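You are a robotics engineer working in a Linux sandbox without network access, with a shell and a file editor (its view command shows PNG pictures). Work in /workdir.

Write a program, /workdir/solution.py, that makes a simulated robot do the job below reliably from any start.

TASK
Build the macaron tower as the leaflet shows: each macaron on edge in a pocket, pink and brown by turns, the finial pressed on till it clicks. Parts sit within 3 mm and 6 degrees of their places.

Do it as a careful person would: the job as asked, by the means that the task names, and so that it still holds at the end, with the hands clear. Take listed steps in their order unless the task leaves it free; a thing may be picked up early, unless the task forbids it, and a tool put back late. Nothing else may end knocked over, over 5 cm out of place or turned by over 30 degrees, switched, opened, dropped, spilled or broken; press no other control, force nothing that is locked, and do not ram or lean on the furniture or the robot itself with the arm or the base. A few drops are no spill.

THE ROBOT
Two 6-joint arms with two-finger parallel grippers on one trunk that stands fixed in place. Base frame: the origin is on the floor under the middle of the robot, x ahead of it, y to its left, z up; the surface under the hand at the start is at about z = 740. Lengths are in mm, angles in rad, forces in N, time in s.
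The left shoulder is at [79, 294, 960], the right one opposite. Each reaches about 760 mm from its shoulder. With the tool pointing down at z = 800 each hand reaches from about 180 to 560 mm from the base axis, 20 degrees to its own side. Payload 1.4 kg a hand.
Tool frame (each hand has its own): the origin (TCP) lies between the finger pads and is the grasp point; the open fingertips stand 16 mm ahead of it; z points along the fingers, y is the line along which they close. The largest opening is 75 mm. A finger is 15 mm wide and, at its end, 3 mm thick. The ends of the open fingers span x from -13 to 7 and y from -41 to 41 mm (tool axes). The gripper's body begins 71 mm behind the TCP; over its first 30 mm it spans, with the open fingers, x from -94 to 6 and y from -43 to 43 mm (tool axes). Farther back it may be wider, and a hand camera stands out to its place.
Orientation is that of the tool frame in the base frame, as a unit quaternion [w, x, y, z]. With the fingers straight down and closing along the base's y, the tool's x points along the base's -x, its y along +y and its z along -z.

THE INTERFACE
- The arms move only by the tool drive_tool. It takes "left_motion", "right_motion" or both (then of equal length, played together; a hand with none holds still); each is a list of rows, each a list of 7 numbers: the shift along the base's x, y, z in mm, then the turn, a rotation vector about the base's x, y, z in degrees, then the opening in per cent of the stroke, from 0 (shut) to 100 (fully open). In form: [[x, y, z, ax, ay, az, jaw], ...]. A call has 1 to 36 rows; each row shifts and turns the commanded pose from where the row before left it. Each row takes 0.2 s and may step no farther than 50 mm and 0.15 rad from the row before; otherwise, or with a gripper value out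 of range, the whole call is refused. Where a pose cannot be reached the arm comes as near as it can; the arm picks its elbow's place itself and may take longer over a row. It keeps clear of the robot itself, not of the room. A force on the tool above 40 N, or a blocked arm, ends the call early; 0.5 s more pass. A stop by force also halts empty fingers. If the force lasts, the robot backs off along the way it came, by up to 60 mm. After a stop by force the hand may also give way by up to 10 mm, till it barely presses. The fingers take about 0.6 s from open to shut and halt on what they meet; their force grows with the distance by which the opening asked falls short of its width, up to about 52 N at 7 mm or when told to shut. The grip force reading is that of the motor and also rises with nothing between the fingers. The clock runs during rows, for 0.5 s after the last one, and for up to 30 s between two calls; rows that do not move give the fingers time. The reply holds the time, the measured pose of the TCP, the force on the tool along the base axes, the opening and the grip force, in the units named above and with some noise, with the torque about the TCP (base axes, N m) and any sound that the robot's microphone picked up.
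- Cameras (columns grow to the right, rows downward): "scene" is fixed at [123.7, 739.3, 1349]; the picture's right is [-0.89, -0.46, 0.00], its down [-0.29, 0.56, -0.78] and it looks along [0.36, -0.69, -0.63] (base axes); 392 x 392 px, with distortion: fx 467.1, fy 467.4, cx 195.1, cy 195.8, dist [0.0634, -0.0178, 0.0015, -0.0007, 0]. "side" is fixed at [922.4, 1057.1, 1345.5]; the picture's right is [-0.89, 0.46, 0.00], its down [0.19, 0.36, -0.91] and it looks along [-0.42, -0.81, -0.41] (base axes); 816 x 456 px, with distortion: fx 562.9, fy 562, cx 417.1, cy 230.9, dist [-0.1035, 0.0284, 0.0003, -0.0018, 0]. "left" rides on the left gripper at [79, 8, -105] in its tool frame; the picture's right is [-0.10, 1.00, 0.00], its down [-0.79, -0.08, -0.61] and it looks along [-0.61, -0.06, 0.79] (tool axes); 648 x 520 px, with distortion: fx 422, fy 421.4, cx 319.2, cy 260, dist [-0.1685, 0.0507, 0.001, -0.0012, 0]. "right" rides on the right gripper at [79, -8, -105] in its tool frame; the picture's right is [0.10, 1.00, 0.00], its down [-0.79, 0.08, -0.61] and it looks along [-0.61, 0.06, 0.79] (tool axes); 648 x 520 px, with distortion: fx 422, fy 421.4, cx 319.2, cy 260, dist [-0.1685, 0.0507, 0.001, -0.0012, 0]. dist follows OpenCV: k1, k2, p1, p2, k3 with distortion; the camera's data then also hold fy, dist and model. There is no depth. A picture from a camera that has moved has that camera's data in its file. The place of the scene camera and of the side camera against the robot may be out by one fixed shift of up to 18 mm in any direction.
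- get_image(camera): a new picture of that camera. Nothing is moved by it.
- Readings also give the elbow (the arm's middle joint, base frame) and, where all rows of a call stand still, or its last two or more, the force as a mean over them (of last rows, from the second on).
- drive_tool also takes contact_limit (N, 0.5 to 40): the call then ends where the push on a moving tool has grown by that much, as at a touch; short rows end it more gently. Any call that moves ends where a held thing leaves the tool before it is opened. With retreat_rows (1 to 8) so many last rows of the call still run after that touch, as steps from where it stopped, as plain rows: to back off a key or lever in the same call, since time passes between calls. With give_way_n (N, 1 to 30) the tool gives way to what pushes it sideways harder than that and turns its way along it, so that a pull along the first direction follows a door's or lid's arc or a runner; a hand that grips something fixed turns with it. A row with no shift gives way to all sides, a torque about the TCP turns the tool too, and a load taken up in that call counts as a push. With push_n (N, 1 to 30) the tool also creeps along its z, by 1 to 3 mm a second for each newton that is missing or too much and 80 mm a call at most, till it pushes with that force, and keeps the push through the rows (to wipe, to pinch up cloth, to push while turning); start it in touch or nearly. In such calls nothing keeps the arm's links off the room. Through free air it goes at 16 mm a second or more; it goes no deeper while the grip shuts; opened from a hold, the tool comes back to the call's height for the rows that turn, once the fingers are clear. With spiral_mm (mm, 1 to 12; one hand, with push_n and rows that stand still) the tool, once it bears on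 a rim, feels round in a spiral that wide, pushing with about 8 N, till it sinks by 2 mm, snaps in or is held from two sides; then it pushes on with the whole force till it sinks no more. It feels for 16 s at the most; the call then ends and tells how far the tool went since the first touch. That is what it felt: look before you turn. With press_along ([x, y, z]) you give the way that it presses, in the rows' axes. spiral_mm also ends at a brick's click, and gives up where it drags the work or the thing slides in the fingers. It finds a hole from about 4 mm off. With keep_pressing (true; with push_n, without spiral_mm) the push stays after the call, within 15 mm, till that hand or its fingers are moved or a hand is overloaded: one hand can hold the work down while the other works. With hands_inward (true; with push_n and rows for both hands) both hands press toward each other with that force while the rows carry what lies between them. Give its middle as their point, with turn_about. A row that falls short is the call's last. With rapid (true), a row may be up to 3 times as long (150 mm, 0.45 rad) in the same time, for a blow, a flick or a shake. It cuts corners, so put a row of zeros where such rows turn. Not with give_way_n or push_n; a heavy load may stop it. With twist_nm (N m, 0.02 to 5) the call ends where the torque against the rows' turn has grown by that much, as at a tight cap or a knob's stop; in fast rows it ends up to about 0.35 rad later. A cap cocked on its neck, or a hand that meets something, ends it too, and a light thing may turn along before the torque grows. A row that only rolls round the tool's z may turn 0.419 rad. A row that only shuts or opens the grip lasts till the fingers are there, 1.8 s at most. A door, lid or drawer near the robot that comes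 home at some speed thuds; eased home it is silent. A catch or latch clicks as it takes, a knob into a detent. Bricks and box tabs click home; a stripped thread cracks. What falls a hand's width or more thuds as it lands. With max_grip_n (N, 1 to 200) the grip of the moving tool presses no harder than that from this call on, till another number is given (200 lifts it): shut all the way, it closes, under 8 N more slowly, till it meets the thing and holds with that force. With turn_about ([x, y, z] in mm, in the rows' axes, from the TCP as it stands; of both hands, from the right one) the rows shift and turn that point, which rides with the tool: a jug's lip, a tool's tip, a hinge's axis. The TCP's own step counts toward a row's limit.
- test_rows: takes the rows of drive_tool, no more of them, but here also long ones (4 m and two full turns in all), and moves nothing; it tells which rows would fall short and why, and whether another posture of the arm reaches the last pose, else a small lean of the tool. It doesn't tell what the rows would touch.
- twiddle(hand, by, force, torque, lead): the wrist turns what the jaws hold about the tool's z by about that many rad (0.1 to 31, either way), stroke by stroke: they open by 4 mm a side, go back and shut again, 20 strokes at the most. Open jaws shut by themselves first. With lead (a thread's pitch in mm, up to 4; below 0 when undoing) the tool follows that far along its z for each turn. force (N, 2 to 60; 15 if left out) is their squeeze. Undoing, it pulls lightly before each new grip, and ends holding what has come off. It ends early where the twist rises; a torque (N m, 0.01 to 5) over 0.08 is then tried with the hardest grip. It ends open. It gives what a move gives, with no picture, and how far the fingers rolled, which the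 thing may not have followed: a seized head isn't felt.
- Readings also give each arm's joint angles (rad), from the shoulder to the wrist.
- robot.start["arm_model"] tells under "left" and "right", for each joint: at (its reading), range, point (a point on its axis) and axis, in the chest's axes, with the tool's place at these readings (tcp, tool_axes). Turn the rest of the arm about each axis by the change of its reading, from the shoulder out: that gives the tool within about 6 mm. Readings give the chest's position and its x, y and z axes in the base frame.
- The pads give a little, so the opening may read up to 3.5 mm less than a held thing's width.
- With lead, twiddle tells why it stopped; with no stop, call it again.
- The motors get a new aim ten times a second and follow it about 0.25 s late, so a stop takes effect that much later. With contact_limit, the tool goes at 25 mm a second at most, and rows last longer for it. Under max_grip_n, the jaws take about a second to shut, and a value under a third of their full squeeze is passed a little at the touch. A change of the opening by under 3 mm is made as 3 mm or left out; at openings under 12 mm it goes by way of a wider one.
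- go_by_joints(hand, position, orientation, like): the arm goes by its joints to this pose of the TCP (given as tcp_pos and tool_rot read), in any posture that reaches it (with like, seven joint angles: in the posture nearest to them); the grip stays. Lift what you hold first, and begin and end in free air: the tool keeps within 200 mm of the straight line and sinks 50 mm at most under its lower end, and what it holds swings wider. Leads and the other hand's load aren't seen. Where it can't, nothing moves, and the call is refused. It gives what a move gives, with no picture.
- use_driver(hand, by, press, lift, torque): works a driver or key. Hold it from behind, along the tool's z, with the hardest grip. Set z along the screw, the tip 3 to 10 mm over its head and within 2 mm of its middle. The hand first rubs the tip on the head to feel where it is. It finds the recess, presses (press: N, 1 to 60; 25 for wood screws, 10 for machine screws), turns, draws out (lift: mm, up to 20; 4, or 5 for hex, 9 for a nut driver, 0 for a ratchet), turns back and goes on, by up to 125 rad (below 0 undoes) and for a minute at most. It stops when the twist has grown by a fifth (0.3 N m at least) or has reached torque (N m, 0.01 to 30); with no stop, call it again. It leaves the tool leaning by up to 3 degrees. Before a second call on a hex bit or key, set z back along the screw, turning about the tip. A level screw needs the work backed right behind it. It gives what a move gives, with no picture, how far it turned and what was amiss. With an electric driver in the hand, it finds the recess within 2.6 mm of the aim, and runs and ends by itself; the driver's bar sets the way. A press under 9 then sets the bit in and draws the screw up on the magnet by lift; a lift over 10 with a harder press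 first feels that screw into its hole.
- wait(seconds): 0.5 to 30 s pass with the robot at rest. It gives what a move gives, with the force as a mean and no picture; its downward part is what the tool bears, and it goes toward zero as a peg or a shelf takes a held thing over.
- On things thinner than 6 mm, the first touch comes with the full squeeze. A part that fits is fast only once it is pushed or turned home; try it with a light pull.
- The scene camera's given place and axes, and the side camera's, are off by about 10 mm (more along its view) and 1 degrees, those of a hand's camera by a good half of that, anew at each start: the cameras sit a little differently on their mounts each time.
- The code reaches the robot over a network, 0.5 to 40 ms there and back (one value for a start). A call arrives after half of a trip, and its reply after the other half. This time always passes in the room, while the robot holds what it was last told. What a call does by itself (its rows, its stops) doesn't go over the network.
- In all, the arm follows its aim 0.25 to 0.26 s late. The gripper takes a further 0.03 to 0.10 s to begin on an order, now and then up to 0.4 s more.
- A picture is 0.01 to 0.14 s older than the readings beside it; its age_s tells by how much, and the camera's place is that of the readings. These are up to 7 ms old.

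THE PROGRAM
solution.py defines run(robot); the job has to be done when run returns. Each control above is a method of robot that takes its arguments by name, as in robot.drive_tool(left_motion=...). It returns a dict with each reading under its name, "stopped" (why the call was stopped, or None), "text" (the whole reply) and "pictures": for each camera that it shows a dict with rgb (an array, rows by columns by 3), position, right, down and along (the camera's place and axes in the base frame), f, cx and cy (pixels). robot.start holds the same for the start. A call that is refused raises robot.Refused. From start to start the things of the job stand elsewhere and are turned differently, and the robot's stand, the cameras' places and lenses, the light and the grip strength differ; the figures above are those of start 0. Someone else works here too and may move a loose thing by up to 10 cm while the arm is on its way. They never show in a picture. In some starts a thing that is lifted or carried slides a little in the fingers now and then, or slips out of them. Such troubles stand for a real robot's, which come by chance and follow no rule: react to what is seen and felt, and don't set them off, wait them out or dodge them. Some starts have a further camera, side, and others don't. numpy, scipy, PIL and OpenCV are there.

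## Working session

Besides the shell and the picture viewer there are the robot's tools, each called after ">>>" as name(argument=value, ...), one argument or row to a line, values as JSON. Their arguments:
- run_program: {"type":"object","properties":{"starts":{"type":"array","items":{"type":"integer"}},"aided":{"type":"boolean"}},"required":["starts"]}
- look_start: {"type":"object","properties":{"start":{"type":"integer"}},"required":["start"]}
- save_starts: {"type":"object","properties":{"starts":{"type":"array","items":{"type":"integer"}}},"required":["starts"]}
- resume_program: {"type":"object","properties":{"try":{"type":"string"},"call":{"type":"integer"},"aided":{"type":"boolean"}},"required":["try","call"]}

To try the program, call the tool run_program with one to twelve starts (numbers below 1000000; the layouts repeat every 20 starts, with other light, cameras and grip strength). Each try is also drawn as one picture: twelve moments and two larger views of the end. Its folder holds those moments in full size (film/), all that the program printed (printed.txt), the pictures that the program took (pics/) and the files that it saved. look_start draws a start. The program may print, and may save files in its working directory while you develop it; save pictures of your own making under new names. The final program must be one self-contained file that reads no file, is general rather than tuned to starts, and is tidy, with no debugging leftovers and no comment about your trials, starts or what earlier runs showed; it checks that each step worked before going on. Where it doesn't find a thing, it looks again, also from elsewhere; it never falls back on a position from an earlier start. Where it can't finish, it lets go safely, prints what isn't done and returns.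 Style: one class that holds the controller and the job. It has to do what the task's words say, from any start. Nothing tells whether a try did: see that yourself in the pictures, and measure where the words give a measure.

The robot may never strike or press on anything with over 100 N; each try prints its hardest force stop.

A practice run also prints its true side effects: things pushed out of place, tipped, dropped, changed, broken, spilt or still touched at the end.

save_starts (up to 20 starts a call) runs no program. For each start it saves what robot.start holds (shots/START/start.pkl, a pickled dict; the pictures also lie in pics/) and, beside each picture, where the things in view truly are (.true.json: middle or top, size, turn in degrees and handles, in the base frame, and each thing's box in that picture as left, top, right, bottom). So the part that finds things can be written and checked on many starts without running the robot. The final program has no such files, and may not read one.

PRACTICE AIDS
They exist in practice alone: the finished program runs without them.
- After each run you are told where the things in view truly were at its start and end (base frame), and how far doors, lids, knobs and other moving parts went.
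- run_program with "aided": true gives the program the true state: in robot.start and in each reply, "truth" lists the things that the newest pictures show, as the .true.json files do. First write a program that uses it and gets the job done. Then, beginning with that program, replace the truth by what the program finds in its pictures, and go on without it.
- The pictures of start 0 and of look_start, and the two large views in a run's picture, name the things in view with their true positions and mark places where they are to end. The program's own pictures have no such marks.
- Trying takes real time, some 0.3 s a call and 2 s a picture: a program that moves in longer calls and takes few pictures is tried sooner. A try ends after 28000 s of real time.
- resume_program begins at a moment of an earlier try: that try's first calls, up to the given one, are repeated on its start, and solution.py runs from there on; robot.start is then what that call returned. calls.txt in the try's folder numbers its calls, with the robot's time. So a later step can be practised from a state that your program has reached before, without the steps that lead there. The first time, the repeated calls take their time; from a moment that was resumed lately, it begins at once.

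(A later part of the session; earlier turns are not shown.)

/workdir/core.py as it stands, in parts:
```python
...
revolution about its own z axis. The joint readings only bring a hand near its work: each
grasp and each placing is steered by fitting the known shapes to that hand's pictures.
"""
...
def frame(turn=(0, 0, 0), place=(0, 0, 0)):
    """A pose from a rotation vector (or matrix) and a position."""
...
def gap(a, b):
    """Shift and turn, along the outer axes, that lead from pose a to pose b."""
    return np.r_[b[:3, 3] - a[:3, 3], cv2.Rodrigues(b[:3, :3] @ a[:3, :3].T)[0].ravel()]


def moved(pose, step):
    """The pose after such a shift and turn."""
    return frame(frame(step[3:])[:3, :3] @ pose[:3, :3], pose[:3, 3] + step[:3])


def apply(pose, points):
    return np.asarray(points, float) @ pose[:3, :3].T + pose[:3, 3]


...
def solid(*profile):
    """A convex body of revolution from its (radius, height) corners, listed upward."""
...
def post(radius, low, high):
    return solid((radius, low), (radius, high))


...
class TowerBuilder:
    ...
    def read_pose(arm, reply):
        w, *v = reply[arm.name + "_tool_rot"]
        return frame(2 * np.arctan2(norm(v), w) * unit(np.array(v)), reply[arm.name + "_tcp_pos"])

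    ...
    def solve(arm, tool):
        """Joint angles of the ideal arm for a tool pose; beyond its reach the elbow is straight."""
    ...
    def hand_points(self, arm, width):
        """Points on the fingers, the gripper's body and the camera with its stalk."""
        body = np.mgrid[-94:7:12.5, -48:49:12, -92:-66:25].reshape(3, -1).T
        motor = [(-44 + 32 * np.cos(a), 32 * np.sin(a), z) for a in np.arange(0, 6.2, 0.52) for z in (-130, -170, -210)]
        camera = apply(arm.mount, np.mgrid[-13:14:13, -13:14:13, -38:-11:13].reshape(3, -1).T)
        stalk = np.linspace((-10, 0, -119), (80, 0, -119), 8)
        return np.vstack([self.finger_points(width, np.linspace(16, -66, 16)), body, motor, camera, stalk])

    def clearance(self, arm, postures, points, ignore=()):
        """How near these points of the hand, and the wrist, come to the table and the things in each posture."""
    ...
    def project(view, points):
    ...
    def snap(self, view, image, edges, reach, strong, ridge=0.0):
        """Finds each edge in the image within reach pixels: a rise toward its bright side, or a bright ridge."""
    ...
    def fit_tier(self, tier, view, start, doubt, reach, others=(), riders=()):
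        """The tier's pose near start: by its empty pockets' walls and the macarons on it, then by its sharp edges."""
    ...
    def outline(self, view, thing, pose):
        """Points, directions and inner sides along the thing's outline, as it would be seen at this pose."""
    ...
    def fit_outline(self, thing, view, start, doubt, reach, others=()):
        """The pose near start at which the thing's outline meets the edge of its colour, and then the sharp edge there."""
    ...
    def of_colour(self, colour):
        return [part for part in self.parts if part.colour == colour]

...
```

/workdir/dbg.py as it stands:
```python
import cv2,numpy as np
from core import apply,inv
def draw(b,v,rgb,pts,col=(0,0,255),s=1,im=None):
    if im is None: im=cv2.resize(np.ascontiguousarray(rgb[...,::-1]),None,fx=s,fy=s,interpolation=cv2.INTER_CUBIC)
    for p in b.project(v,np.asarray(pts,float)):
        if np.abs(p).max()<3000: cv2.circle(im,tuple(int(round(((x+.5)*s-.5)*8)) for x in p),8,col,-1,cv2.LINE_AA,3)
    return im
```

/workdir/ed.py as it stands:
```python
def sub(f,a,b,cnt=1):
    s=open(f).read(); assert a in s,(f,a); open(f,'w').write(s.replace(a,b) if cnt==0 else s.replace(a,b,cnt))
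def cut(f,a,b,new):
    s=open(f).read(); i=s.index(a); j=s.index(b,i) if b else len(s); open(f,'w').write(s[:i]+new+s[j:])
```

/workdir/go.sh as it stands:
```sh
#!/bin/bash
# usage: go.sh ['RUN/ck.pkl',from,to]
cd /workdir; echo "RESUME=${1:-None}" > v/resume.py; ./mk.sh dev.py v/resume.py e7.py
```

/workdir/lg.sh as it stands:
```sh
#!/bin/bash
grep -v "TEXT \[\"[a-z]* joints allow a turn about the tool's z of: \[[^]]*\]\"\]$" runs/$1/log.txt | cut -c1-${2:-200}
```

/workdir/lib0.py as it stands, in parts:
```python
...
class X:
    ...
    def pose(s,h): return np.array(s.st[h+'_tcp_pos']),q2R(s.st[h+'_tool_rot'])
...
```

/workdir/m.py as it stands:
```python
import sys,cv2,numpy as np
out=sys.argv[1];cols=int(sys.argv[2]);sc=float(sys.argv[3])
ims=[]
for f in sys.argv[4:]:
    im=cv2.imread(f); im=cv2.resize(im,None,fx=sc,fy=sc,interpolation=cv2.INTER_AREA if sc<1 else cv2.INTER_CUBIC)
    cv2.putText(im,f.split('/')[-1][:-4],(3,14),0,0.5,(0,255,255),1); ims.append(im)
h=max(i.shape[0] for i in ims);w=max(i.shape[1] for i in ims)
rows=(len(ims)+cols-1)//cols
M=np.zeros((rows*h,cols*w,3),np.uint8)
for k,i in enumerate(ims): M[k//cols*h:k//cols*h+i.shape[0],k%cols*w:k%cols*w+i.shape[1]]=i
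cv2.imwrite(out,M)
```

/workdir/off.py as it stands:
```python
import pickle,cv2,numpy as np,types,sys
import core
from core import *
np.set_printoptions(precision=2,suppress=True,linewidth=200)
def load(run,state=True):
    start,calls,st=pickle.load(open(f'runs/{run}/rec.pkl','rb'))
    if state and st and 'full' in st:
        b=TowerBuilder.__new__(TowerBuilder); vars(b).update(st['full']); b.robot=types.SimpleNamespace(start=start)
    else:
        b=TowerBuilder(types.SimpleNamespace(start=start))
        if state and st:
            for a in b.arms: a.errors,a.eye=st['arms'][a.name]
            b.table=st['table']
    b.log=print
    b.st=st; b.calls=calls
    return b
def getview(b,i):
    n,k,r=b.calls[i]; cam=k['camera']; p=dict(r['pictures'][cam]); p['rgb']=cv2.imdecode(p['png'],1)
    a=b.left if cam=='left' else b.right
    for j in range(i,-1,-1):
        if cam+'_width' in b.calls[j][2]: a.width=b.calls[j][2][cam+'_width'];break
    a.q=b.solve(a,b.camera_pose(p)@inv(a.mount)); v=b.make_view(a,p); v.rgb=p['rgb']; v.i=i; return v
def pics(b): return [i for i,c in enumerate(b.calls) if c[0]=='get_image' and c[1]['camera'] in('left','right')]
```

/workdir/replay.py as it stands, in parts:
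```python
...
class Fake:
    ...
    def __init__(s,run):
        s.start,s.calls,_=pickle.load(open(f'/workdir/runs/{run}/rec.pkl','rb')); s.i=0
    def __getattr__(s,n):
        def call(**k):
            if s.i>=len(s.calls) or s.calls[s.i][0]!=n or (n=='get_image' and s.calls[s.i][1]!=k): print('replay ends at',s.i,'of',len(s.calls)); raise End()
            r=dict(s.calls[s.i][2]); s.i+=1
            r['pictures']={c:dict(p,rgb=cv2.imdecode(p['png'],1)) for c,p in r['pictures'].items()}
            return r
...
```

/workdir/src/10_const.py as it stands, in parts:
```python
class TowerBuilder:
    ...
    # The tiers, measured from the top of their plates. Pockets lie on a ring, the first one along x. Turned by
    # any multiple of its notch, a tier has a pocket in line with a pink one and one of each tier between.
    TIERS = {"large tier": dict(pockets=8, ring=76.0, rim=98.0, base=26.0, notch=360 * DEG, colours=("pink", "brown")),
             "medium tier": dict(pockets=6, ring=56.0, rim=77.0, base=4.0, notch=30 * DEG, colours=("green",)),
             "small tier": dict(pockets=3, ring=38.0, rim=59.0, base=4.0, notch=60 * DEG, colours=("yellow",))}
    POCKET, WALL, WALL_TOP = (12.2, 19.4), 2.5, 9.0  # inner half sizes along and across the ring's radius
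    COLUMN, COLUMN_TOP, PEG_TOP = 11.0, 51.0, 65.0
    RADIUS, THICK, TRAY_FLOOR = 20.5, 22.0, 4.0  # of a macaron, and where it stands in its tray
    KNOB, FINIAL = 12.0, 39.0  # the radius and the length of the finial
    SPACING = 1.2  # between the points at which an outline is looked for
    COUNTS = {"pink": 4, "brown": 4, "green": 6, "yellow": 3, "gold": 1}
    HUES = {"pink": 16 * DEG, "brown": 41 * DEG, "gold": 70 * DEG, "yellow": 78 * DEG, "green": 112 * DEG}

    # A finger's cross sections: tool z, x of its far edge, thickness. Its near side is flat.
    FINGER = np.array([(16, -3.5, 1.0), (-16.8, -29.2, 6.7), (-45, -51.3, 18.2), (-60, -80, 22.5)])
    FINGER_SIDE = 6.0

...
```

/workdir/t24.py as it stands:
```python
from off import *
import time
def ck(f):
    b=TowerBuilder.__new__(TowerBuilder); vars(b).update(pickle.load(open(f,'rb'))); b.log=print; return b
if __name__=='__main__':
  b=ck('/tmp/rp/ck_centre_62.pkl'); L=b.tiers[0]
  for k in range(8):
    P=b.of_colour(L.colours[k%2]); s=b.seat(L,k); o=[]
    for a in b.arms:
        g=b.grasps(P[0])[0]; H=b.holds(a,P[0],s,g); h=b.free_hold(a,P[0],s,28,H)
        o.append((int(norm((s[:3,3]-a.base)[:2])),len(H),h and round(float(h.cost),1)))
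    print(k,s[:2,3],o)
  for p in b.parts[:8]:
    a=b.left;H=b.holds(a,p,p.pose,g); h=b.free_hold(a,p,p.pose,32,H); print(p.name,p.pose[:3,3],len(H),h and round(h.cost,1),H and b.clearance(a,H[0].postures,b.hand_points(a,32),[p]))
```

View /workdir/v/a.jpg

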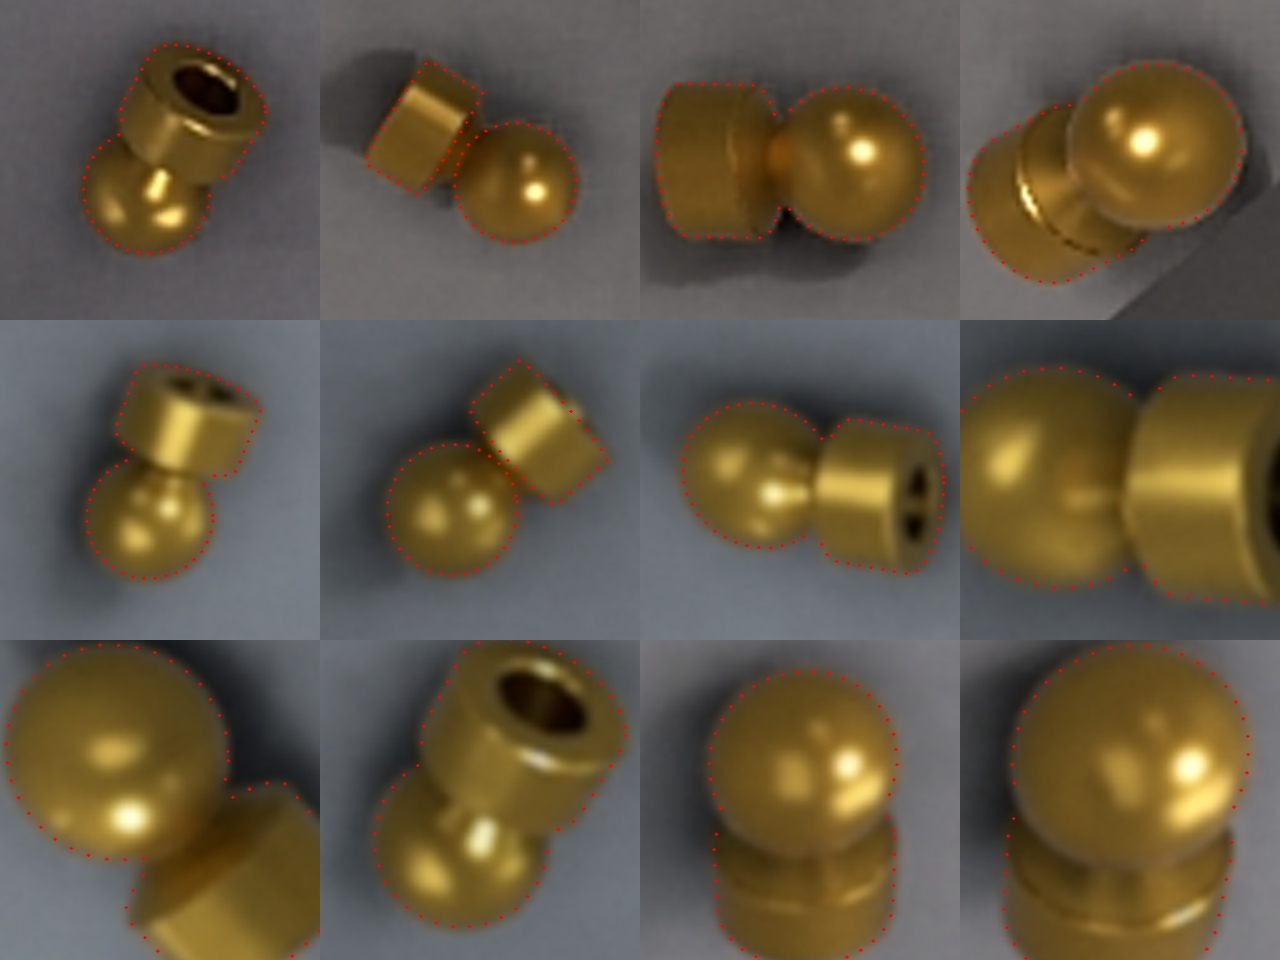

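```bash
cd /workdir && cat > t27.py <<'E'
from off import *
from scipy.optimize import least_squares
D=[]
for run in ('019_start13','019_start14','019_start12','016_start6'):
    b=load(run); F=b.of_colour('gold')[0]; F.pose[2,3]=b.table+12
    for i in pics(b)[:23]:
        v=getview(b,i); p=b.project(v,F.pose[None,:3,3])[0]
        if 30<p[0]<620 and 30<p[1]<400 and norm(F.pose[:3,3]-v.pose[:3,3])<450:
            fit=b.fit_outline(F,v,F.pose,(8,8,30,.1,.1,.3),9); fit=b.fit_outline(F,v,fit.pose,(8,8,30,.1,.1,.3),4)
            if fit.support>30:
                e=b.outline(v,F,fit.pose); sharp=np.dstack([v.tint,0.6*v.grey])/35
                sc=v.focal[0]/norm(fit.pose[:3,3]-v.pose[:3,3]); m=b.snap(v,sharp,e,0.9*sc,0.1)
                D.append((b,v,fit.pose,m.pixels[m.weights>0.5]))
def res(x):
    R,H,Rb,zb=x[:4]; out=[]
    for k,(b,v,P,pix) in enumerate(D):
        u=x[4+5*k:9+5*k]; Q=moved(P,np.r_[u[:3],0,0,0])@frame((u[3],u[4],0))
        hs=[cv2.convexHull(b.project(v,apply(Q,s)).astype(np.float32)*50) for s in (post(R,-19.5,H-19.5).skin,np.vstack([solid(*[(Rb*np.cos(a),zb-19.5+Rb*np.sin(a)) for a in np.linspace(-1.5,1.5,41)]).skin]))]
        out.append([max(cv2.pointPolygonTest(h,(float(p[0]*50),float(p[1]*50)),True) for h in hs)/50 for p in pix])
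        c=apply(Q,(0,0,0)); out.append([(c[2]-b.table-R)/2*3, Q[2,2]*100])
    return np.concatenate(out)
x=np.r_[11.5,11.5,11.5,26,np.zeros(5*len(D))]
def jac(x):
    r=res(x); J=np.zeros((len(r),len(x)))
    for k in range(len(x)):
        h=0.05 if k<4 or (k-4)%5<3 else 0.003; y=x.copy(); y[k]+=h; J[:,k]=(res(y)-r)/h
    return J
s=least_squares(res,x,jac,loss='soft_l1',f_scale=0.4,max_nfev=12); print(s.x[:4],np.median(np.abs(s.fun)))
E
time python3 t27.py; grep -n "small" runs/019_start13/log.txt | head -40 | cut -c1-170
```

```text
[12.   11.74 11.85 27.07] 0.15170437144244048
2:[30 p13 67s] right small tier 61 0.99 [-1.74 -8.93 11.36 -0.02 -0.   -2.11]
3:[32 p14 69s] right small tier 57 0.98 [-0.92 -9.11 10.1   0.01  0.02  2.08]
6:[38 p17 86s] right small tier 56 1.00 [-1.62 -6.05 10.4   0.01  0.01  2.09]
182:[375 p85 656s] WAY right small tier [ 632.33 -544.73  745.49] 11.84 22.00 [-0.38  1.17  0.86  0.43  1.62  0.13] [ 0.66 -0.    2.16  0.33  1.72  0.28] False False
183:[377 p86 670s] refit small tier 45 0.96 [-0.78  2.29 -1.52 -0.62  0.84 -0.68]
184:[382 p86 677s] took small tier [ 1.08 -0.89  0.36 -0.18 -0.15  0.05] 21.00 53.20
186:[384 p87 682s] held small tier 56 0.91 [-1.35  0.37  2.22 -1.17 -0.1  -0.46] 21.00
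189:[389 p87 706s] TROUBLE the small tier doesn't go onto the peg
190:[396 p87 719s] WAY right small tier [ 634.79 -543.61  746.08] 11.97 22.00 [-0.38  1.18  0.85  0.43  1.62  0.12] [ 0.67 -0.02  2.17  0.33  1.73  0.28] False False
191:[398 p88 728s] refit small tier 41 1.00 [-2.42 -2.54 -2.49  0.21  1.08 -0.96]
192:[403 p88 735s] took small tier [-0.32  0.14 -2.75  0.17  0.32 -0.06] 21.00 53.00
194:[405 p89 740s] held small tier 55 0.92 [ 0.47  0.    2.5  -1.48  0.26 -1.82] 20.80
197:[413 p90 767s] refit small tier 47 0.80 [ 1.24 -0.93  1.32 -0.39  3.94  0.52]
203:[422 p92 783s] refit small tier 41 0.85 [ 4.13  0.04  3.79  0.86 -0.31 -0.45]
205:[426 p93 787s] refit small tier 36 0.90 [ 0.99 -1.45 -1.47  0.26  0.26 -0.9 ]
207:[433 p94 793s] refit small tier 38 0.81 [-0.76  0.33  1.18  0.27 -0.1   0.24]
213:[443 p96 815s] refit small tier 61 1.00 [-0.83  2.88  1.12 -0.04 -0.99  0.8 ]
215:[447 p97 819s] refit small tier 52 1.00 [-0.34  0.29  0.58  0.49 -0.84  0.31]
217:[454 p98 825s] refit small tier 58 0.97 [-0.2  -0.95 -0.31 -0.51  0.09 -0.19]
223:[464 p100 849s] refit small tier 71 0.94 [ 0.48 -0.46 -1.73 -0.38  0.93  1.39]
225:[468 p101 852s] refit small tier 59 0.92 [ 0.58 -2.41  0.38 -0.42 -0.02  0.27]
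227:[475 p102 858s] refit small tier 59 0.92 [ 0.04  0.6   0.63  0.04  0.05 -0.16]
234:[485 p104 874s] refit small tier 71 0.96 [ 0.35  0.78 -1.45  0.04  0.1  -0.05]
236:[489 p105 878s] refit small tier 60 0.92 [-1.24  0.47  0.91 -0.46 -0.27  1.03]
238:[496 p106 884s] refit small tier 64 0.89 [ 0.39  0.29  0.65  0.2   0.21 -0.76]
241:[497 p106 886s] DONE small [359.9  -93.33 883.47]
real	0m11.877s
user	0m12.554s
sys	0m0.264s
```

```bash
cd /workdir && python3 - <<'E'
from ed import *
sub('src/10_const.py','KNOB, FINIAL = 12.0, 39.0','KNOB, FINIAL = 11.5, 37.3')
E
./go.sh; cat > t28.py <<'E'
from off import *
from t24 import ck
import dbg
tiles=[]
def tile(b,v,S,P,s=2.2,w=420):
    pts=np.vstack([apply(P,S.edges[0]),apply(P,S.parts[1].skin[::2]),apply(P,S.parts[2].skin[48::3])])
    im=dbg.draw(b,v,v.rgb,pts,s=s); p=(b.project(v,apply(P,[(0,0,20)]))[0]*s).astype(int)
    im=cv2.copyMakeBorder(im,w,w,w,w,0); return im[p[1]+w//2:p[1]+w+w//2,p[0]+w//2:p[0]+w+w//2]
for run,idx in (('019_start13',(30,32,38)),('019_start12',(30,32,38)),('019_start14',(30,32,38))):
    b=load(run); c=ck(sorted(__import__('glob').glob(f'runs/{run}/ck_survey*'))[0]); S=c.tiers[2]
    for i in idx:
        v=getview(b,i-1); f=b.fit_tier(S,v,S.pose,(8,8,8,.03,.03,.1),9); f=b.fit_tier(S,v,f.pose,(8,8,20,.03,.03,.1),4)
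        print(run,i,f.support,f.share,gap(S.pose,f.pose)*np.repeat([1,57.3],3),norm(v.pose[:3,3]-S.pose[:3,3]))
        if f.good and len(tiles)<6: tiles.append(tile(b,v,S,f.pose,420*norm(v.pose[:3,3]-S.pose[:3,3])/422/140))
cv2.imwrite('v/a.jpg',np.vstack([np.hstack(tiles[k:k+3]) for k in (0,3)]))
E
python3 t28.py
```

```text
019_start13 30 60.0 1.0 [-0.49 -2.16  1.13 -0.48  0.24 -0.39] 330.44736177883544
019_start13 32 55.899395 0.9316566 [-0.56 -1.97 -0.23 -0.26  0.4  -0.38] 250.01328337668693
019_start13 38 56.0 1.0 [ 0.37  1.21  0.11 -0.09  0.3   0.21] 289.5686599218403
019_start12 30 31.0 0.96875 [ 0.71  1.9   0.02 -0.57 -0.45 -0.03] 214.0557292723278
019_start12 32 50.003475 0.8929192 [ 0.22 -2.11  1.02  0.62  0.36  0.03] 253.71672241871906
019_start12 38 55.0 0.9166667 [-0.8   0.02 -0.19  0.03  0.46 -0.18] 222.03774702260094
019_start14 30 51.0 0.87931037 [ 1.07 -1.75 -1.27  0.13 -0.15 -0.46] 222.75149271476624
019_start14 32 52.0 0.9285714 [ 0.03 -0.22  1.52  0.21 -0.67 -0.04] 241.50398546369485
019_start14 38 51.0 0.91071427 [ 0.28  0.67 -0.04 -0.43 -0.06  0.12] 248.48663744541278
```

View /workdir/v/a.jpg

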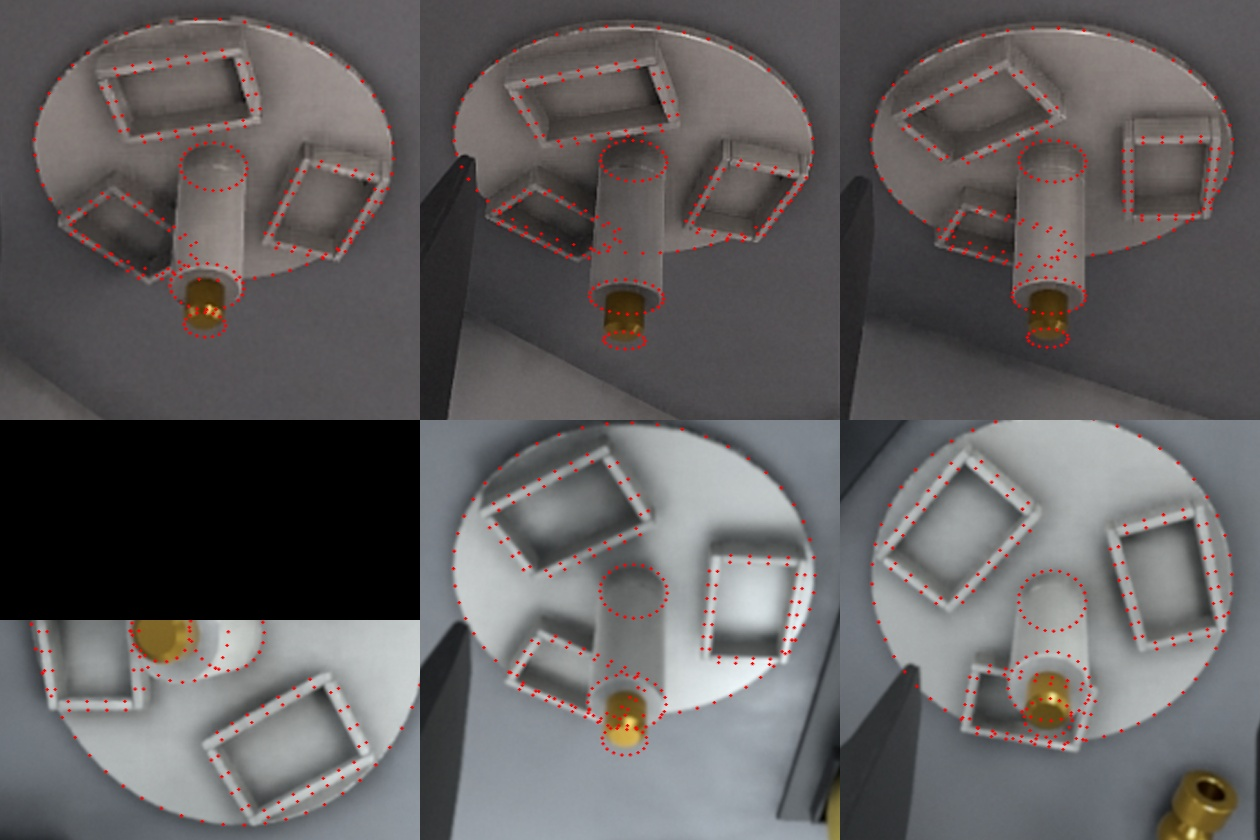

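```bash
cd /workdir && ./lg.sh 019_start14 190 | awk -F'[][ ]' '$2>=405 && $2<=560' | grep -v "^\[[0-9]* p[0-9]* [0-9]*s\] patch" | head -70
```

```text
[405 p90 687s] refit small tier 51 0.88 [-2.73 -1.76  1.15  1.   -0.51  3.94]
[405 p90 687s] STACKED [-0.31  0.76  3.79] [ 0.71 -0.65] 3.45
[405 p90 687s] DONE stacks [336.13  -9.23 877.11]
[406 p90 689s] WAY right yellow macaron [ 322.57 -178.16  765.08] 0.47 22.00 [ 0.57  0.45  2.15  0.46  1.59 -0.95] [0.65 0.56 1.4  1.06 1.46 1.84] False False
[408 p91 695s] refit yellow macaron 96 1.00 [ 0.4   2.38  1.74  0.11  0.76 -0.19]
[413 p91 702s] took yellow macaron [-0.57  0.36 -1.06  0.05  0.36 -0.05] 21.30 2.90
[414 p91 706s] TEXT ['stopped in row 9 (right hand): the held thing left the tool; the commanded pose is now the measured one']
[414 p91 706s] TROUBLE the right arm was stopped: stopped in row 9 (right hand): the held thing left the tool; the commanded pose is now the measured one
[418 p93 718s] WAY right yellow macaron [ 319.96 -243.99  766.39] 0.49 22.00 [ 0.38  0.35  2.3   0.41  1.59 -1.16] [0.65 0.56 1.4  1.06 1.46 1.84] False False
[420 p94 723s] refit yellow macaron 97 1.00 [-0.65  0.92  1.03 -0.05  0.28  0.04]
[425 p94 730s] took yellow macaron [ 1.78  0.07 -0.51  0.09 -0.32  0.28] 21.10 5.60
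[427 p95 737s] refit small tier 44 0.92 [ 0.28 -1.69  4.33 -0.19 -0.06 -0.89]
[427 p95 737s] held yellow macaron 53 1.00 [ 0.24  0.09  9.53 -0.26  0.35 -0.72] 21.10
[431 p96 741s] refit small tier 37 0.90 [ 1.48 -0.96 -0.5  -0.7   0.53  0.49]
[431 p96 741s] held yellow macaron 53 1.00 [ 0.    0.02  0.06 -0.07  0.31 -0.06] 21.10
[438 p97 747s] refit small tier 44 0.92 [-1.06  0.43  0.14  0.15  0.09 -0.04]
[438 p97 747s] refit yellow macaron 98 1.00 [ 2.26 -4.12 -3.85  2.21 -0.53  0.53]
[438 p97 747s] RESULT [-2.82 -3.87  0.61] [ 1.11 -0.03]
[438 p97 747s] WAY right yellow macaron [ 317.77 -308.12  767.08] 0.22 22.00 [ 0.15  0.3   2.37  0.38  1.59 -1.37] [0.91 0.54 1.37 1.02 1.58 0.02] False False
[440 p98 755s] refit yellow macaron 97 1.00 [-0.54 -3.01  1.4   0.01  0.13 -0.53]
[445 p98 761s] took yellow macaron [ 1.62  0.62 -0.15  0.02 -0.11  0.56] 21.10 6.50
[447 p99 767s] refit small tier 63 1.00 [-2.99  0.08  1.55  0.66  0.24 -1.41]
[447 p99 767s] held yellow macaron 44 1.00 [-1.69  0.09  1.29 -0.03 -0.09 -0.88] 21.10
[451 p100 770s] refit small tier 58 1.00 [ 0.19 -0.22 -0.73  0.48  0.26  0.2 ]
[451 p100 770s] held yellow macaron 44 1.00 [-0.1   0.02  0.16 -0.04  0.03 -0.02] 21.10
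[458 p101 776s] refit small tier 56 0.97 [-0.24  0.6   0.58  0.47  0.78  0.62]
[458 p101 776s] refit yellow macaron 98 1.00 [ 2.35  3.01 -4.64 -2.23 -0.42 -0.03]
[458 p101 776s] RESULT [-4.18 -3.13 -0.28] [-2.08  0.42]
[458 p101 776s] TROUBLE the yellow macaron doesn't stand in its pocket
[458 p101 776s] WAY right yellow macaron [ 425.48 -234.38  753.65] 12.24 41.00 [-0.03  0.55  2.17  0.03  0.89 -1.08] [ 0.39  0.99  1.59  0.87  2.3  -1.  ] False False
[460 p102 789s] refit yellow macaron 101 0.92 [-1.35 -4.79 -0.27  1.06 -0.44 -0.47]
[465 p102 795s] took yellow macaron [0.19 0.3  0.27 0.21 0.01 0.11] 40.90 4.70
[467 p103 800s] held yellow macaron 67 1.00 [ 0.53 -0.03  0.13  0.02 -1.69 -0.2 ] 40.90
[475 p104 808s] refit yellow macaron 12 0.13 [ 0.16 -3.51  2.1   3.28 -0.69  1.3 ]
[477 p105 814s] WAY right yellow macaron [ 418.04 -360.18  754.33] 11.99 41.00 [ 0.01  0.44  2.44 -0.42  2.06  0.63] [ 0.45  1.04  1.47  0.92  2.3  -1.02] False False
[479 p106 825s] refit yellow macaron 108 1.00 [-3.4   0.71  1.69 -0.65  1.36 -0.09]
[484 p106 832s] took yellow macaron [ 0.87 -0.36  0.41 -0.14 -0.06 -0.13] 40.70 5.10
[487 p107 840s] held yellow macaron 68 1.00 [-0.55 -0.    3.56  0.03 -3.9  -0.15] 40.70
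[495 p108 848s] refit yellow macaron 15 0.17 [ 0.91  2.46 -0.7  -1.26 -0.35 -2.64]
[497 p109 853s] WAY right yellow macaron [ 447.03 -321.52  753.04] 11.94 41.00 [-0.01  0.47  2.43 -0.56  1.69  0.15] [ 0.53  1.05  1.46  0.93  2.3  -1.02] False False
[499 p110 865s] refit yellow macaron 103 0.95 [-4.17 -2.04  2.02 -0.54  0.37  1.67]
[504 p110 872s] took yellow macaron [-0.11  0.32 -0.47 -0.06 -0.3  -0.21] 40.70 5.60
[506 p111 878s] held yellow macaron 68 1.00 [-0.31  0.01  3.1   0.05 -4.54 -0.35] 40.70
[514 p112 887s] refit yellow macaron 87 1.00 [-10.55  -1.53  -4.31   0.96   0.3    0.4 ]
[514 p112 887s] WAY right yellow macaron [ 429.84 -251.84  758.32] 0.54 22.00 [0.14 0.77 1.6  0.69 1.57 0.01] [0.9  0.54 1.37 1.02 1.54 0.02] False False
[516 p113 893s] refit yellow macaron 96 1.00 [ 3.97 -4.4   2.28 -0.97 -0.14  0.18]
[521 p113 900s] took yellow macaron [ 0.14 -0.48 -1.54  0.2   0.   -0.4 ] 20.90 4.30
[523 p114 904s] refit small tier 58 0.97 [ 0.44 -0.34 -0.45  0.01  0.09 -0.4 ]
[523 p114 904s] held yellow macaron 38 0.88 [-1.79  0.07  1.05 -0.56  0.12 -0.39] 20.90
[527 p115 908s] refit small tier 30 0.55 [-0.4   4.11 -2.36  0.12 -0.62  1.76]
[527 p115 908s] spot small tier 6 0.18 [398.35  22.86 880.32]
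[527 p115 908s] spot small tier 13 0.22 [237.96 191.23 882.76]
[527 p115 908s] TROUBLE the small tier isn't where it was
[536 p116 923s] spot small tier 8 0.16 [425.64 -84.05 880.95]
[536 p116 923s] spot small tier 13 0.29 [501.69 -36.25 882.43]
[536 p116 923s] spot small tier 6 0.11 [567.29 -62.55 880.91]
[536 p116 923s] spot small tier 16 0.30 [228.47 234.97 886.94]
[536 p116 923s] spot small tier 11 0.21 [227.44 268.77 880.16]
[536 p116 923s] spot small tier 15 0.30 [223.94 303.48 881.94]
[538 p117 936s] spot small tier 5 0.12 [ 469.39 -103.59  881.13]
[538 p117 936s] spot small tier 10 0.18 [359.63 -31.34 887.95]
[538 p117 936s] spot small tier 7 0.15 [516.64 -49.96 883.3 ]
[538 p117 936s] spot small tier 8 0.16 [300.23 -30.52 887.32]
[538 p117 936s] spot small tier 8 0.14 [322.06 -11.56 880.12]
[538 p117 936s] spot small tier 42 0.84 [336.47 -13.06 883.23]
[538 p117 936s] refit small tier 54 0.96 [-0.    0.18 -0.34  0.05 -0.04  0.05]
[538 p117 936s] WAY left yellow macaron [305.1   12.74 906.46] 0.20 22.00 [0.74 0.44 1.52 1.15 1.55 1.65] [ 0.96  0.5   1.45  1.16  1.56 -1.28] False False
[541 p118 947s] refit yellow macaron 96 1.00 [-0.34  1.6  -4.57 -0.44 -0.16  0.22]
[546 p118 954s] took yellow macaron [ 0.7   0.3  -1.98 -0.05 -0.16  0.2 ] 21.60 3.10
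[549 p119 964s] refit small tier 61 0.95 [-2.35  2.03  1.   -1.81 -0.78  1.17]
```

```bash
cd /workdir && cat > sh.py <<'E'
# sh.py RUN cols scale call... : montage of the pictures taken at these calls
import sys,pickle,cv2,numpy as np
run=sys.argv[1];cols=int(sys.argv[2]);sc=float(sys.argv[3])
start,calls,_=pickle.load(open(f'/workdir/runs/{run}/rec.pkl','rb')); ims=[]
for c in sys.argv[4:]:
    for n,p in calls[int(c)-1][2]['pictures'].items():
        im=cv2.resize(cv2.imdecode(p['png'],1)[...,::-1].copy(),None,fx=sc,fy=sc,interpolation=cv2.INTER_AREA); cv2.putText(im,c+n[0],(3,14),0,0.5,(0,255,255),1); ims.append(im)
h=max(i.shape[0] for i in ims);w=max(i.shape[1] for i in ims); M=np.zeros(((len(ims)+cols-1)//cols*h,cols*w,3),np.uint8)
for k,i in enumerate(ims): M[k//cols*h:k//cols*h+i.shape[0],k%cols*w:k%cols*w+i.shape[1]]=i
cv2.imwrite('/workdir/v/a.jpg',M)
E
python3 sh.py 019_start14 3 0.66 467 475 487 495 506 514
```

```text
(no output)
```

View /workdir/v/a.jpg

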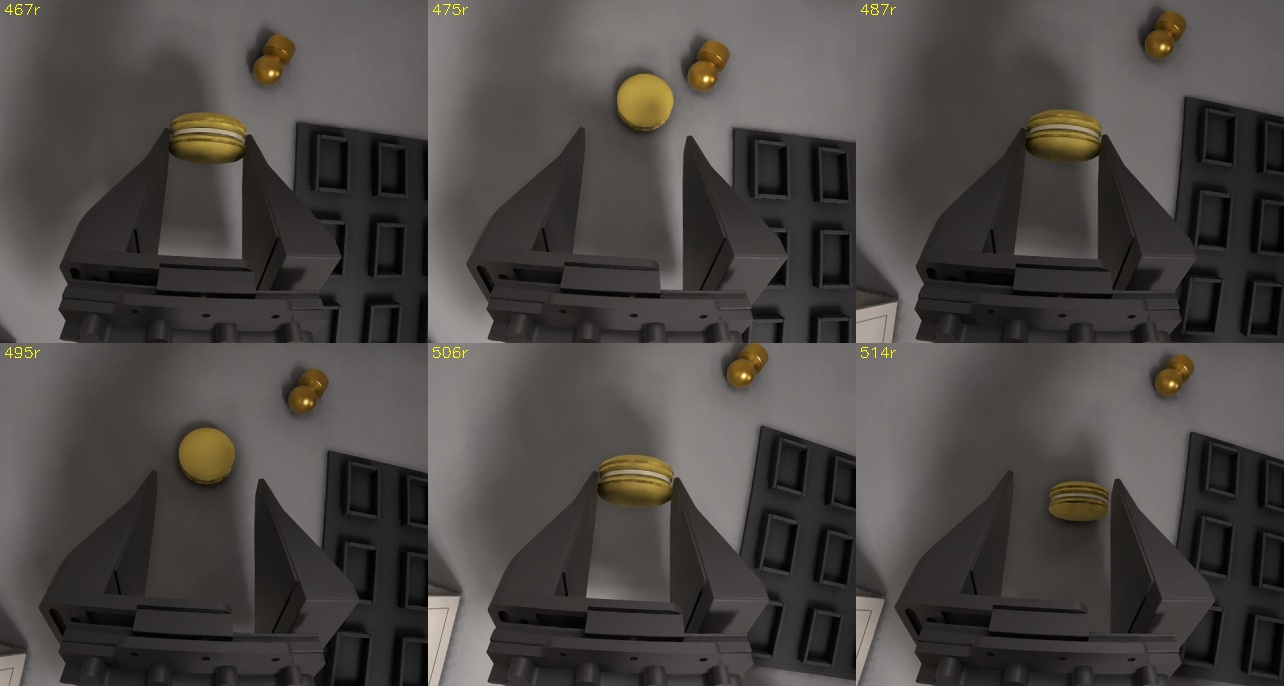

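```bash
cd /workdir; grep -n "TEXT\|TROUBLE\|WAY" runs/019_start12/log.txt | tail -22 | cut -c1-420 | uniq | head -24; grep -h "TEXT" runs/01[6-9]*/log.txt | grep -o "row [0-9]*: [^;)]*" | sed 's/row [0-9]*: //' | sort | uniq -c
```

```text
120:[247 p61 443s] TEXT ['left hand out of reach, approached as far as the arm can: row 1 (row 1: the arm would meet the other arm; short by 5.0 mm and 0.017 rad)']
121:[247 p61 443s] TROUBLE the left hand is too far off its work
122:[247 p61 443s] WAY left green macaron [269.27 -94.06 770.96] 0.46 22.00 [ 1.09  0.89  1.32  0.82  1.49 -0.51] [0.54 0.31 1.97 0.87 1.55 1.23] False False
123:[248 p61 446s] TEXT ['left hand out of reach, approached as far as the arm can: row 1 (row 1: the arm would meet the other arm; short by 6.0 mm and 0.017 rad)']
125:[250 p62 448s] TEXT ['left hand out of reach, approached as far as the arm can: row 1 (row 1: the arm would meet the other arm; short by 6.0 mm and 0.017 rad)']
126:[250 p62 448s] TROUBLE the left hand is too far off its work
127:[250 p62 448s] WAY left green macaron [268.88 -94.36 771.13] 0.47 22.00 [ 1.09  0.89  1.32  0.82  1.48 -0.51] [0.54 0.31 1.97 0.87 1.55 1.23] False False
128:[251 p62 450s] TEXT ['left hand out of reach, approached as far as the arm can: row 1 (row 1: the arm would meet the other arm; short by 7.0 mm and 0.017 rad)']
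130:[253 p63 451s] TEXT ['left hand out of reach, approached as far as the arm can: row 1 (row 1: the arm would meet the other arm; short by 6.0 mm and 0.017 rad)']
131:[253 p63 451s] TROUBLE the left hand is too far off its work
132:[253 p63 451s] WAY left green macaron [268.09 -94.58 771.1 ] 0.49 22.00 [ 1.09  0.89  1.32  0.82  1.49 -0.51] [0.54 0.31 1.97 0.87 1.55 1.23] False False
133:[254 p63 454s] TEXT ['left hand out of reach, approached as far as the arm can: row 1 (row 1: the arm would meet the other arm; short by 7.0 mm and 0.017 rad)']
135:[256 p64 455s] TEXT ['left hand out of reach, approached as far as the arm can: row 1 (row 1: the arm would meet the other arm; short by 6.0 mm and 0.017 rad)']
136:[256 p64 455s] TROUBLE the left hand is too far off its work
137:[256 p64 455s] WAY left green macaron [268.27 -94.33 771.39] 0.48 22.00 [ 1.09  0.89  1.32  0.82  1.49 -0.51] [0.54 0.31 1.97 0.87 1.55 1.23] False False
138:[257 p64 458s] TEXT ['left hand out of reach, approached as far as the arm can: row 1 (row 1: the arm would meet the other arm; short by 6.0 mm and 0.017 rad)']
140:[259 p65 459s] TEXT ['left hand out of reach, approached as far as the arm can: row 1 (row 1: the arm would meet the other arm; short by 6.0 mm and 0.017 rad)']
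141:[259 p65 459s] TROUBLE the left hand is too far off its work
142:[259 p65 459s] WAY left green macaron [268.33 -94.35 771.48] 0.48 22.00 [ 1.09  0.89  1.32  0.82  1.49 -0.51] [0.54 0.31 1.97 0.87 1.55 1.23] False False
143:[260 p65 462s] TEXT ['left hand out of reach, approached as far as the arm can: row 1 (row 1: the arm would meet the other arm; short by 6.0 mm and 0.017 rad)']
145:[262 p66 463s] TEXT ['left hand out of reach, approached as far as the arm can: row 1 (row 1: the arm would meet the other arm; short by 6.0 mm and 0.017 rad)']
146:[262 p66 463s] TROUBLE the left hand is too far off its work
     16 joint 4 at its end (1 is at the shoulder
      1 joint 4, 6 at its end (1 is at the shoulder
      1 the arm can't take that pose from this posture
     14 the arm would meet the other arm
      2 the arm would meet the robot's body
```

```bash
cd /workdir && ls shots | tr '\n' ' '; ls shots/*/pics/*side.png 2>/dev/null | tr '\n' ' '; python3 m.py v/a.jpg 2 0.75 $(ls shots/*/pics/*side.png | head -4); python3 - <<'E'
import pickle
s=pickle.load(open('shots/0/start.pkl','rb')); m=s['arm_model']['right']
for k in m: print(k,m[k])
E
```

```text
0 1 10 11 12 13 14 15 16 17 18 19 2 3 4 5 6 7 8 9 shots/0/pics/000_side.png shots/1/pics/000_side.png shots/10/pics/000_side.png shots/11/pics/000_side.png shots/12/pics/000_side.png shots/13/pics/000_side.png shots/14/pics/000_side.png shots/15/pics/000_side.png shots/16/pics/000_side.png shots/17/pics/000_side.png shots/18/pics/000_side.png shots/19/pics/000_side.png shots/2/pics/000_side.png shots/3/pics/000_side.png shots/4/pics/000_side.png shots/5/pics/000_side.png shots/6/pics/000_side.png shots/7/pics/000_side.png shots/8/pics/000_side.png shots/9/pics/000_side.png at [0.50876, 0.21677, 0.0, 1.63974, 1.27968,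 1.56172, 0.50056]
range [[-2.58309, 3.01942], [-1.53589, 2.05949], [0.0, 0.0], [0.03491, 3.05433], [-1.53589, 1.53589], [0.03491, 3.10669], [-2.05949, 2.05949]]
point [[60.0, -300.0, -40.9], [77.5, -290.2, 0.0], [77.5, -290.2, 0.0], [127.0, -262.6, 257.8], [347.1, -139.8, 246.3], [381.9, -120.4, 172.6], [347.5, -139.3, 137.0]]
axis [[0.0, 0.0, 1.0], [-0.4871, 0.8733, 0.0], [0.0, 0.0, 0.0], [-0.4871, 0.8733, 0.0], [-0.4871, 0.8733, 0.0], [-0.8733, -0.4871, -0.0054], [0.0003, 0.0105, -0.9999]]
slides [False, False, False, False, False, False, False]
tcp [303.5, -138.3, 6.0]
tool_axes [[-1.0, -0.0083, -0.0004], [-0.0083, 0.9999, 0.0105], [0.0003, 0.0105, -0.9999]]
```

View /workdir/v/a.jpg

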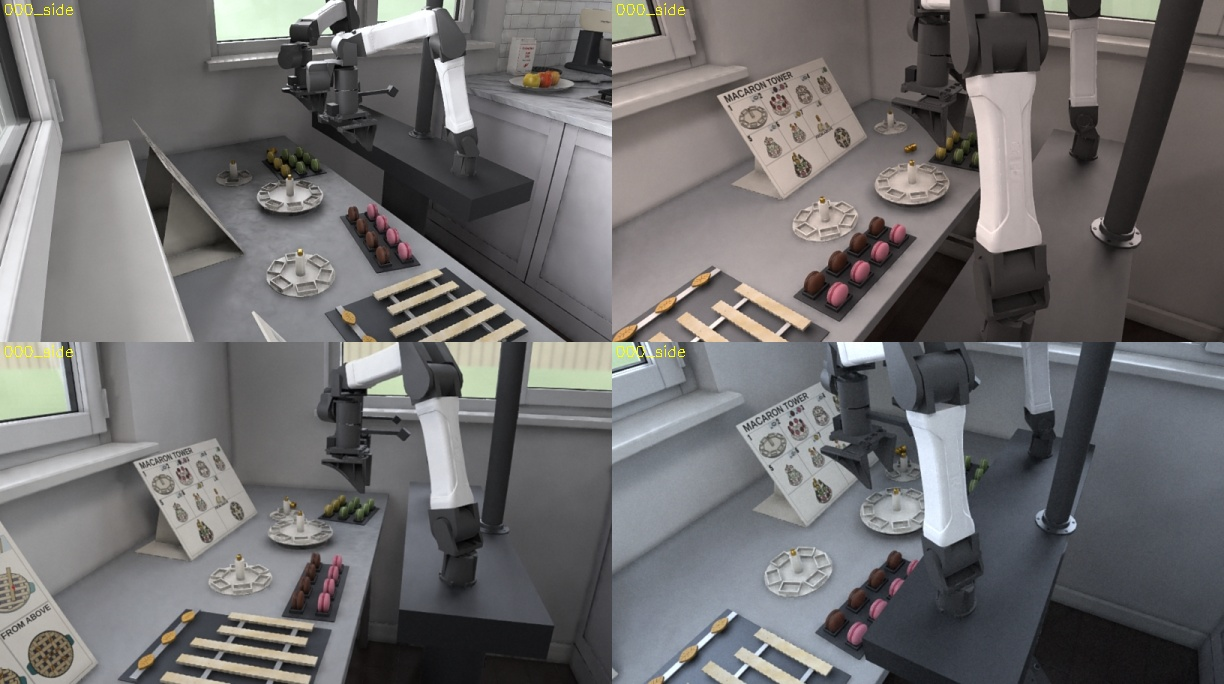

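```bash
cd /workdir && grep -n "joint 4\|robot's body\|can't take" runs/01[6-9]*/log.txt | cut -c1-200 | awk -F: '{print $1}' | uniq -c; grep -n -B2 -A1 "robot's body" runs/01[6-9]*/log.txt | cut -c1-260;  grep -n -B1 "joint 4" runs/019*/log.txt | cut -c1-260 | head -12; cat > t29.py <<'E'
from off import *
b=load('019_start12'); a=b.left
for i in (246,247,249,252):
    r=b.calls[i][2]; 
    for arm in b.arms: arm.q=b.solve(arm,b.read_pose(arm,r))
    b.right.parked=True
    print(r['left_tcp_pos'],r['right_tcp_pos'],b.clearance(a,[a.q],b.hand_points(a,32),b.things))
E
python3 t29.py
```

```text
      8 runs/017_start12/log.txt
      1 runs/017_start13/log.txt
      1 runs/017_start14/log.txt
      8 runs/017_start8/log.txt
      1 runs/019_start12/log.txt
      1 runs/019_start14/log.txt
runs/017_start14/log.txt-38-[105 p32 217s] WAY right pink macaron [212.06 258.88 766.71] 4.68 22.00 [ 1.28  1.1   0.96  0.49  1.37 -0.32] [ 0.73  0.87  1.28  0.82  1.49 -0.67] False False
runs/017_start14/log.txt-39-[107 p33 225s] refit pink macaron 101 1.00 [-3.53 -1.86  1.55 -0.04  0.17 -0.29]
runs/017_start14/log.txt:40:[108 p33 226s] TEXT ["right hand out of reach, approached as far as the arm can: row 4 (row 4: the arm would meet the robot's body; short by 3.0 mm and 0.0 rad)"]
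runs/017_start14/log.txt-41-[112 p33 231s] took pink macaron [ 0.55  1.98 -0.86  0.36 -0.2  -0.03] 21.10 7.20
--
runs/019_start12/log.txt-20-[61 p24 140s] WAY left pink macaron [210.81 279.86 766.41] 0.16 22.00 [ 0.48  0.13  2.69  0.42  1.66 -0.99] [0.74 0.83 1.36 0.95 1.54 0.9 ] False False
runs/019_start12/log.txt-21-[63 p25 146s] refit pink macaron 96 1.00 [ 0.75 -2.89  1.37  0.01 -0.72  0.12]
runs/019_start12/log.txt:22:[64 p25 147s] TEXT ["left hand out of reach, approached as far as the arm can: row 3 (row 3: the arm would meet the robot's body; short by 4.0 mm and 0.0 rad)"]
runs/019_start12/log.txt-23-[68 p25 152s] took pink macaron [-0.54  0.11 -0.21 -0.02  0.16 -0.22] 21.50 2.80
[283.0, -78.9, 859.9] [226.0, -273.0, 979.1] [34.02]
[283.4, -79.2, 860.1] [226.0, -273.0, 979.1] [33.83]
[282.9, -78.5, 859.5] [226.0, -273.0, 979.1] [34.5]
[283.4, -79.6, 860.0] [226.0, -273.0, 979.1] [33.8]
```

```bash
cd /workdir && cat runs/019*/log.txt runs/018*/log.txt | awk '/refit .* tier/{n++; if($8<0.75||$7<32) print} END{print n}' | cut -c1-140 | head -40; ./lg.sh 019_start14 150 | awk -F'[][ ]' '$2>=148 && $2<=175' | grep -v patch | head -24;  ./lg.sh 019_start13 170 | awk -F'[][ ]' '$2>=80 && $2<=92' | head
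```

```text
[114 p35 222s] refit large tier 42 0.69 [-0.62 -0.13  0.28  0.08  0.15 -0.03]
[130 p38 248s] refit large tier 39 0.66 [-0.91 -2.65 -1.92  0.59  0.37 -0.04]
[134 p39 251s] refit large tier 44 0.64 [-0.   -0.3   0.3  -0.13 -0.11  0.01]
[141 p40 258s] refit large tier 30 0.67 [-0.33  0.21  0.68 -0.27  0.02  0.04]
[384 p87 682s] refit medium tier 33 0.74 [-3.9  -1.48 -0.39  0.06  0.05 -0.18]
[154 p42 286s] refit large tier 46 0.71 [-0.76 -0.03 -1.81  0.36  0.06 -0.04]
[158 p43 290s] refit large tier 35 0.52 [-0.77 -1.64 -0.05  0.05 -0.06 -0.1 ]
[182 p47 336s] refit large tier 47 0.64 [ 0.77 -0.61  0.17  0.   -0.22 -0.04]
[527 p115 908s] refit small tier 30 0.55 [-0.4   4.11 -2.36  0.12 -0.62  1.76]
161
[152 p41 280s] took pink macaron [-0.07  0.28 -0.42 -0.17  0.16 -0.04] 40.70 4.20
[154 p42 286s] refit large tier 46 0.71 [-0.76 -0.03 -1.81  0.36  0.06 -0.04]
[154 p42 286s] held pink macaron 67 1.00 [-2.09  0.04  3.06 -0.02 -0.94  0.16] 40.70
[158 p43 290s] refit large tier 35 0.52 [-0.77 -1.64 -0.05  0.05 -0.06 -0.1 ]
[158 p43 290s] TROUBLE the large tier isn't where it was
[168 p44 310s] spot large tier 100 0.67 [334.    -9.14 765.53]
[168 p44 310s] refit large tier 172 0.92 [-0.02 -0.01  0.01  0.   -0.02 -0.03]
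[168 p44 310s] WAY left pink macaron [208.96 325.88 767.38] 2.19 41.00 [-0.15  0.24  2.53  0.46  1.56 -0.02] [ 0.82  0.73  1.6   0.84  1.66 -0.87] Fal
[171 p45 321s] refit pink macaron 99 1.00 [-1.19 -0.32  1.84  0.03  0.07 -0.44]
[82 p28 182s] refit large tier 89 0.95 [ 0.07  0.53  1.65  0.09 -0.03  0.05]
[82 p28 182s] refit brown macaron 77 0.79 [-2.5   0.53 -0.81 -3.32 -0.15 -1.78]
[82 p28 182s] RESULT [-0.39  1.51 -1.43] [-2.2  1.9]
[82 p28 182s] WAY right brown macaron [372.47 131.77 764.3 ] 2.94 22.00 [ 0.92  1.06  1.04  0.72  1.31 -0.64] [ 0.45  0.76  1.51  0.86  1.56 -0.28] False False
[84 p29 192s] refit brown macaron 55 0.57 [-4.34 11.58 -7.87 -0.11  0.82  1.14]
[84 p29 192s] TROUBLE the brown macaron isn't where it was
[87 p30 203s] patch pink 279 [310.03 193.22 766.68] [ 1.    0.07 -0.02] 102.00 1.00
[87 p30 203s] patch pink 285 [314.94 127.26 766.45] [ 1.    0.07 -0.02] 97.00 1.00
[87 p30 203s] patch brown 290 [365.96 197.45 765.93] [ 1.    0.07 -0.03] 100.00 0.86
[87 p30 203s] patch brown 296 [370.99 131.34 765.63] [ 1.    0.07 -0.03] 95.00 0.89
```

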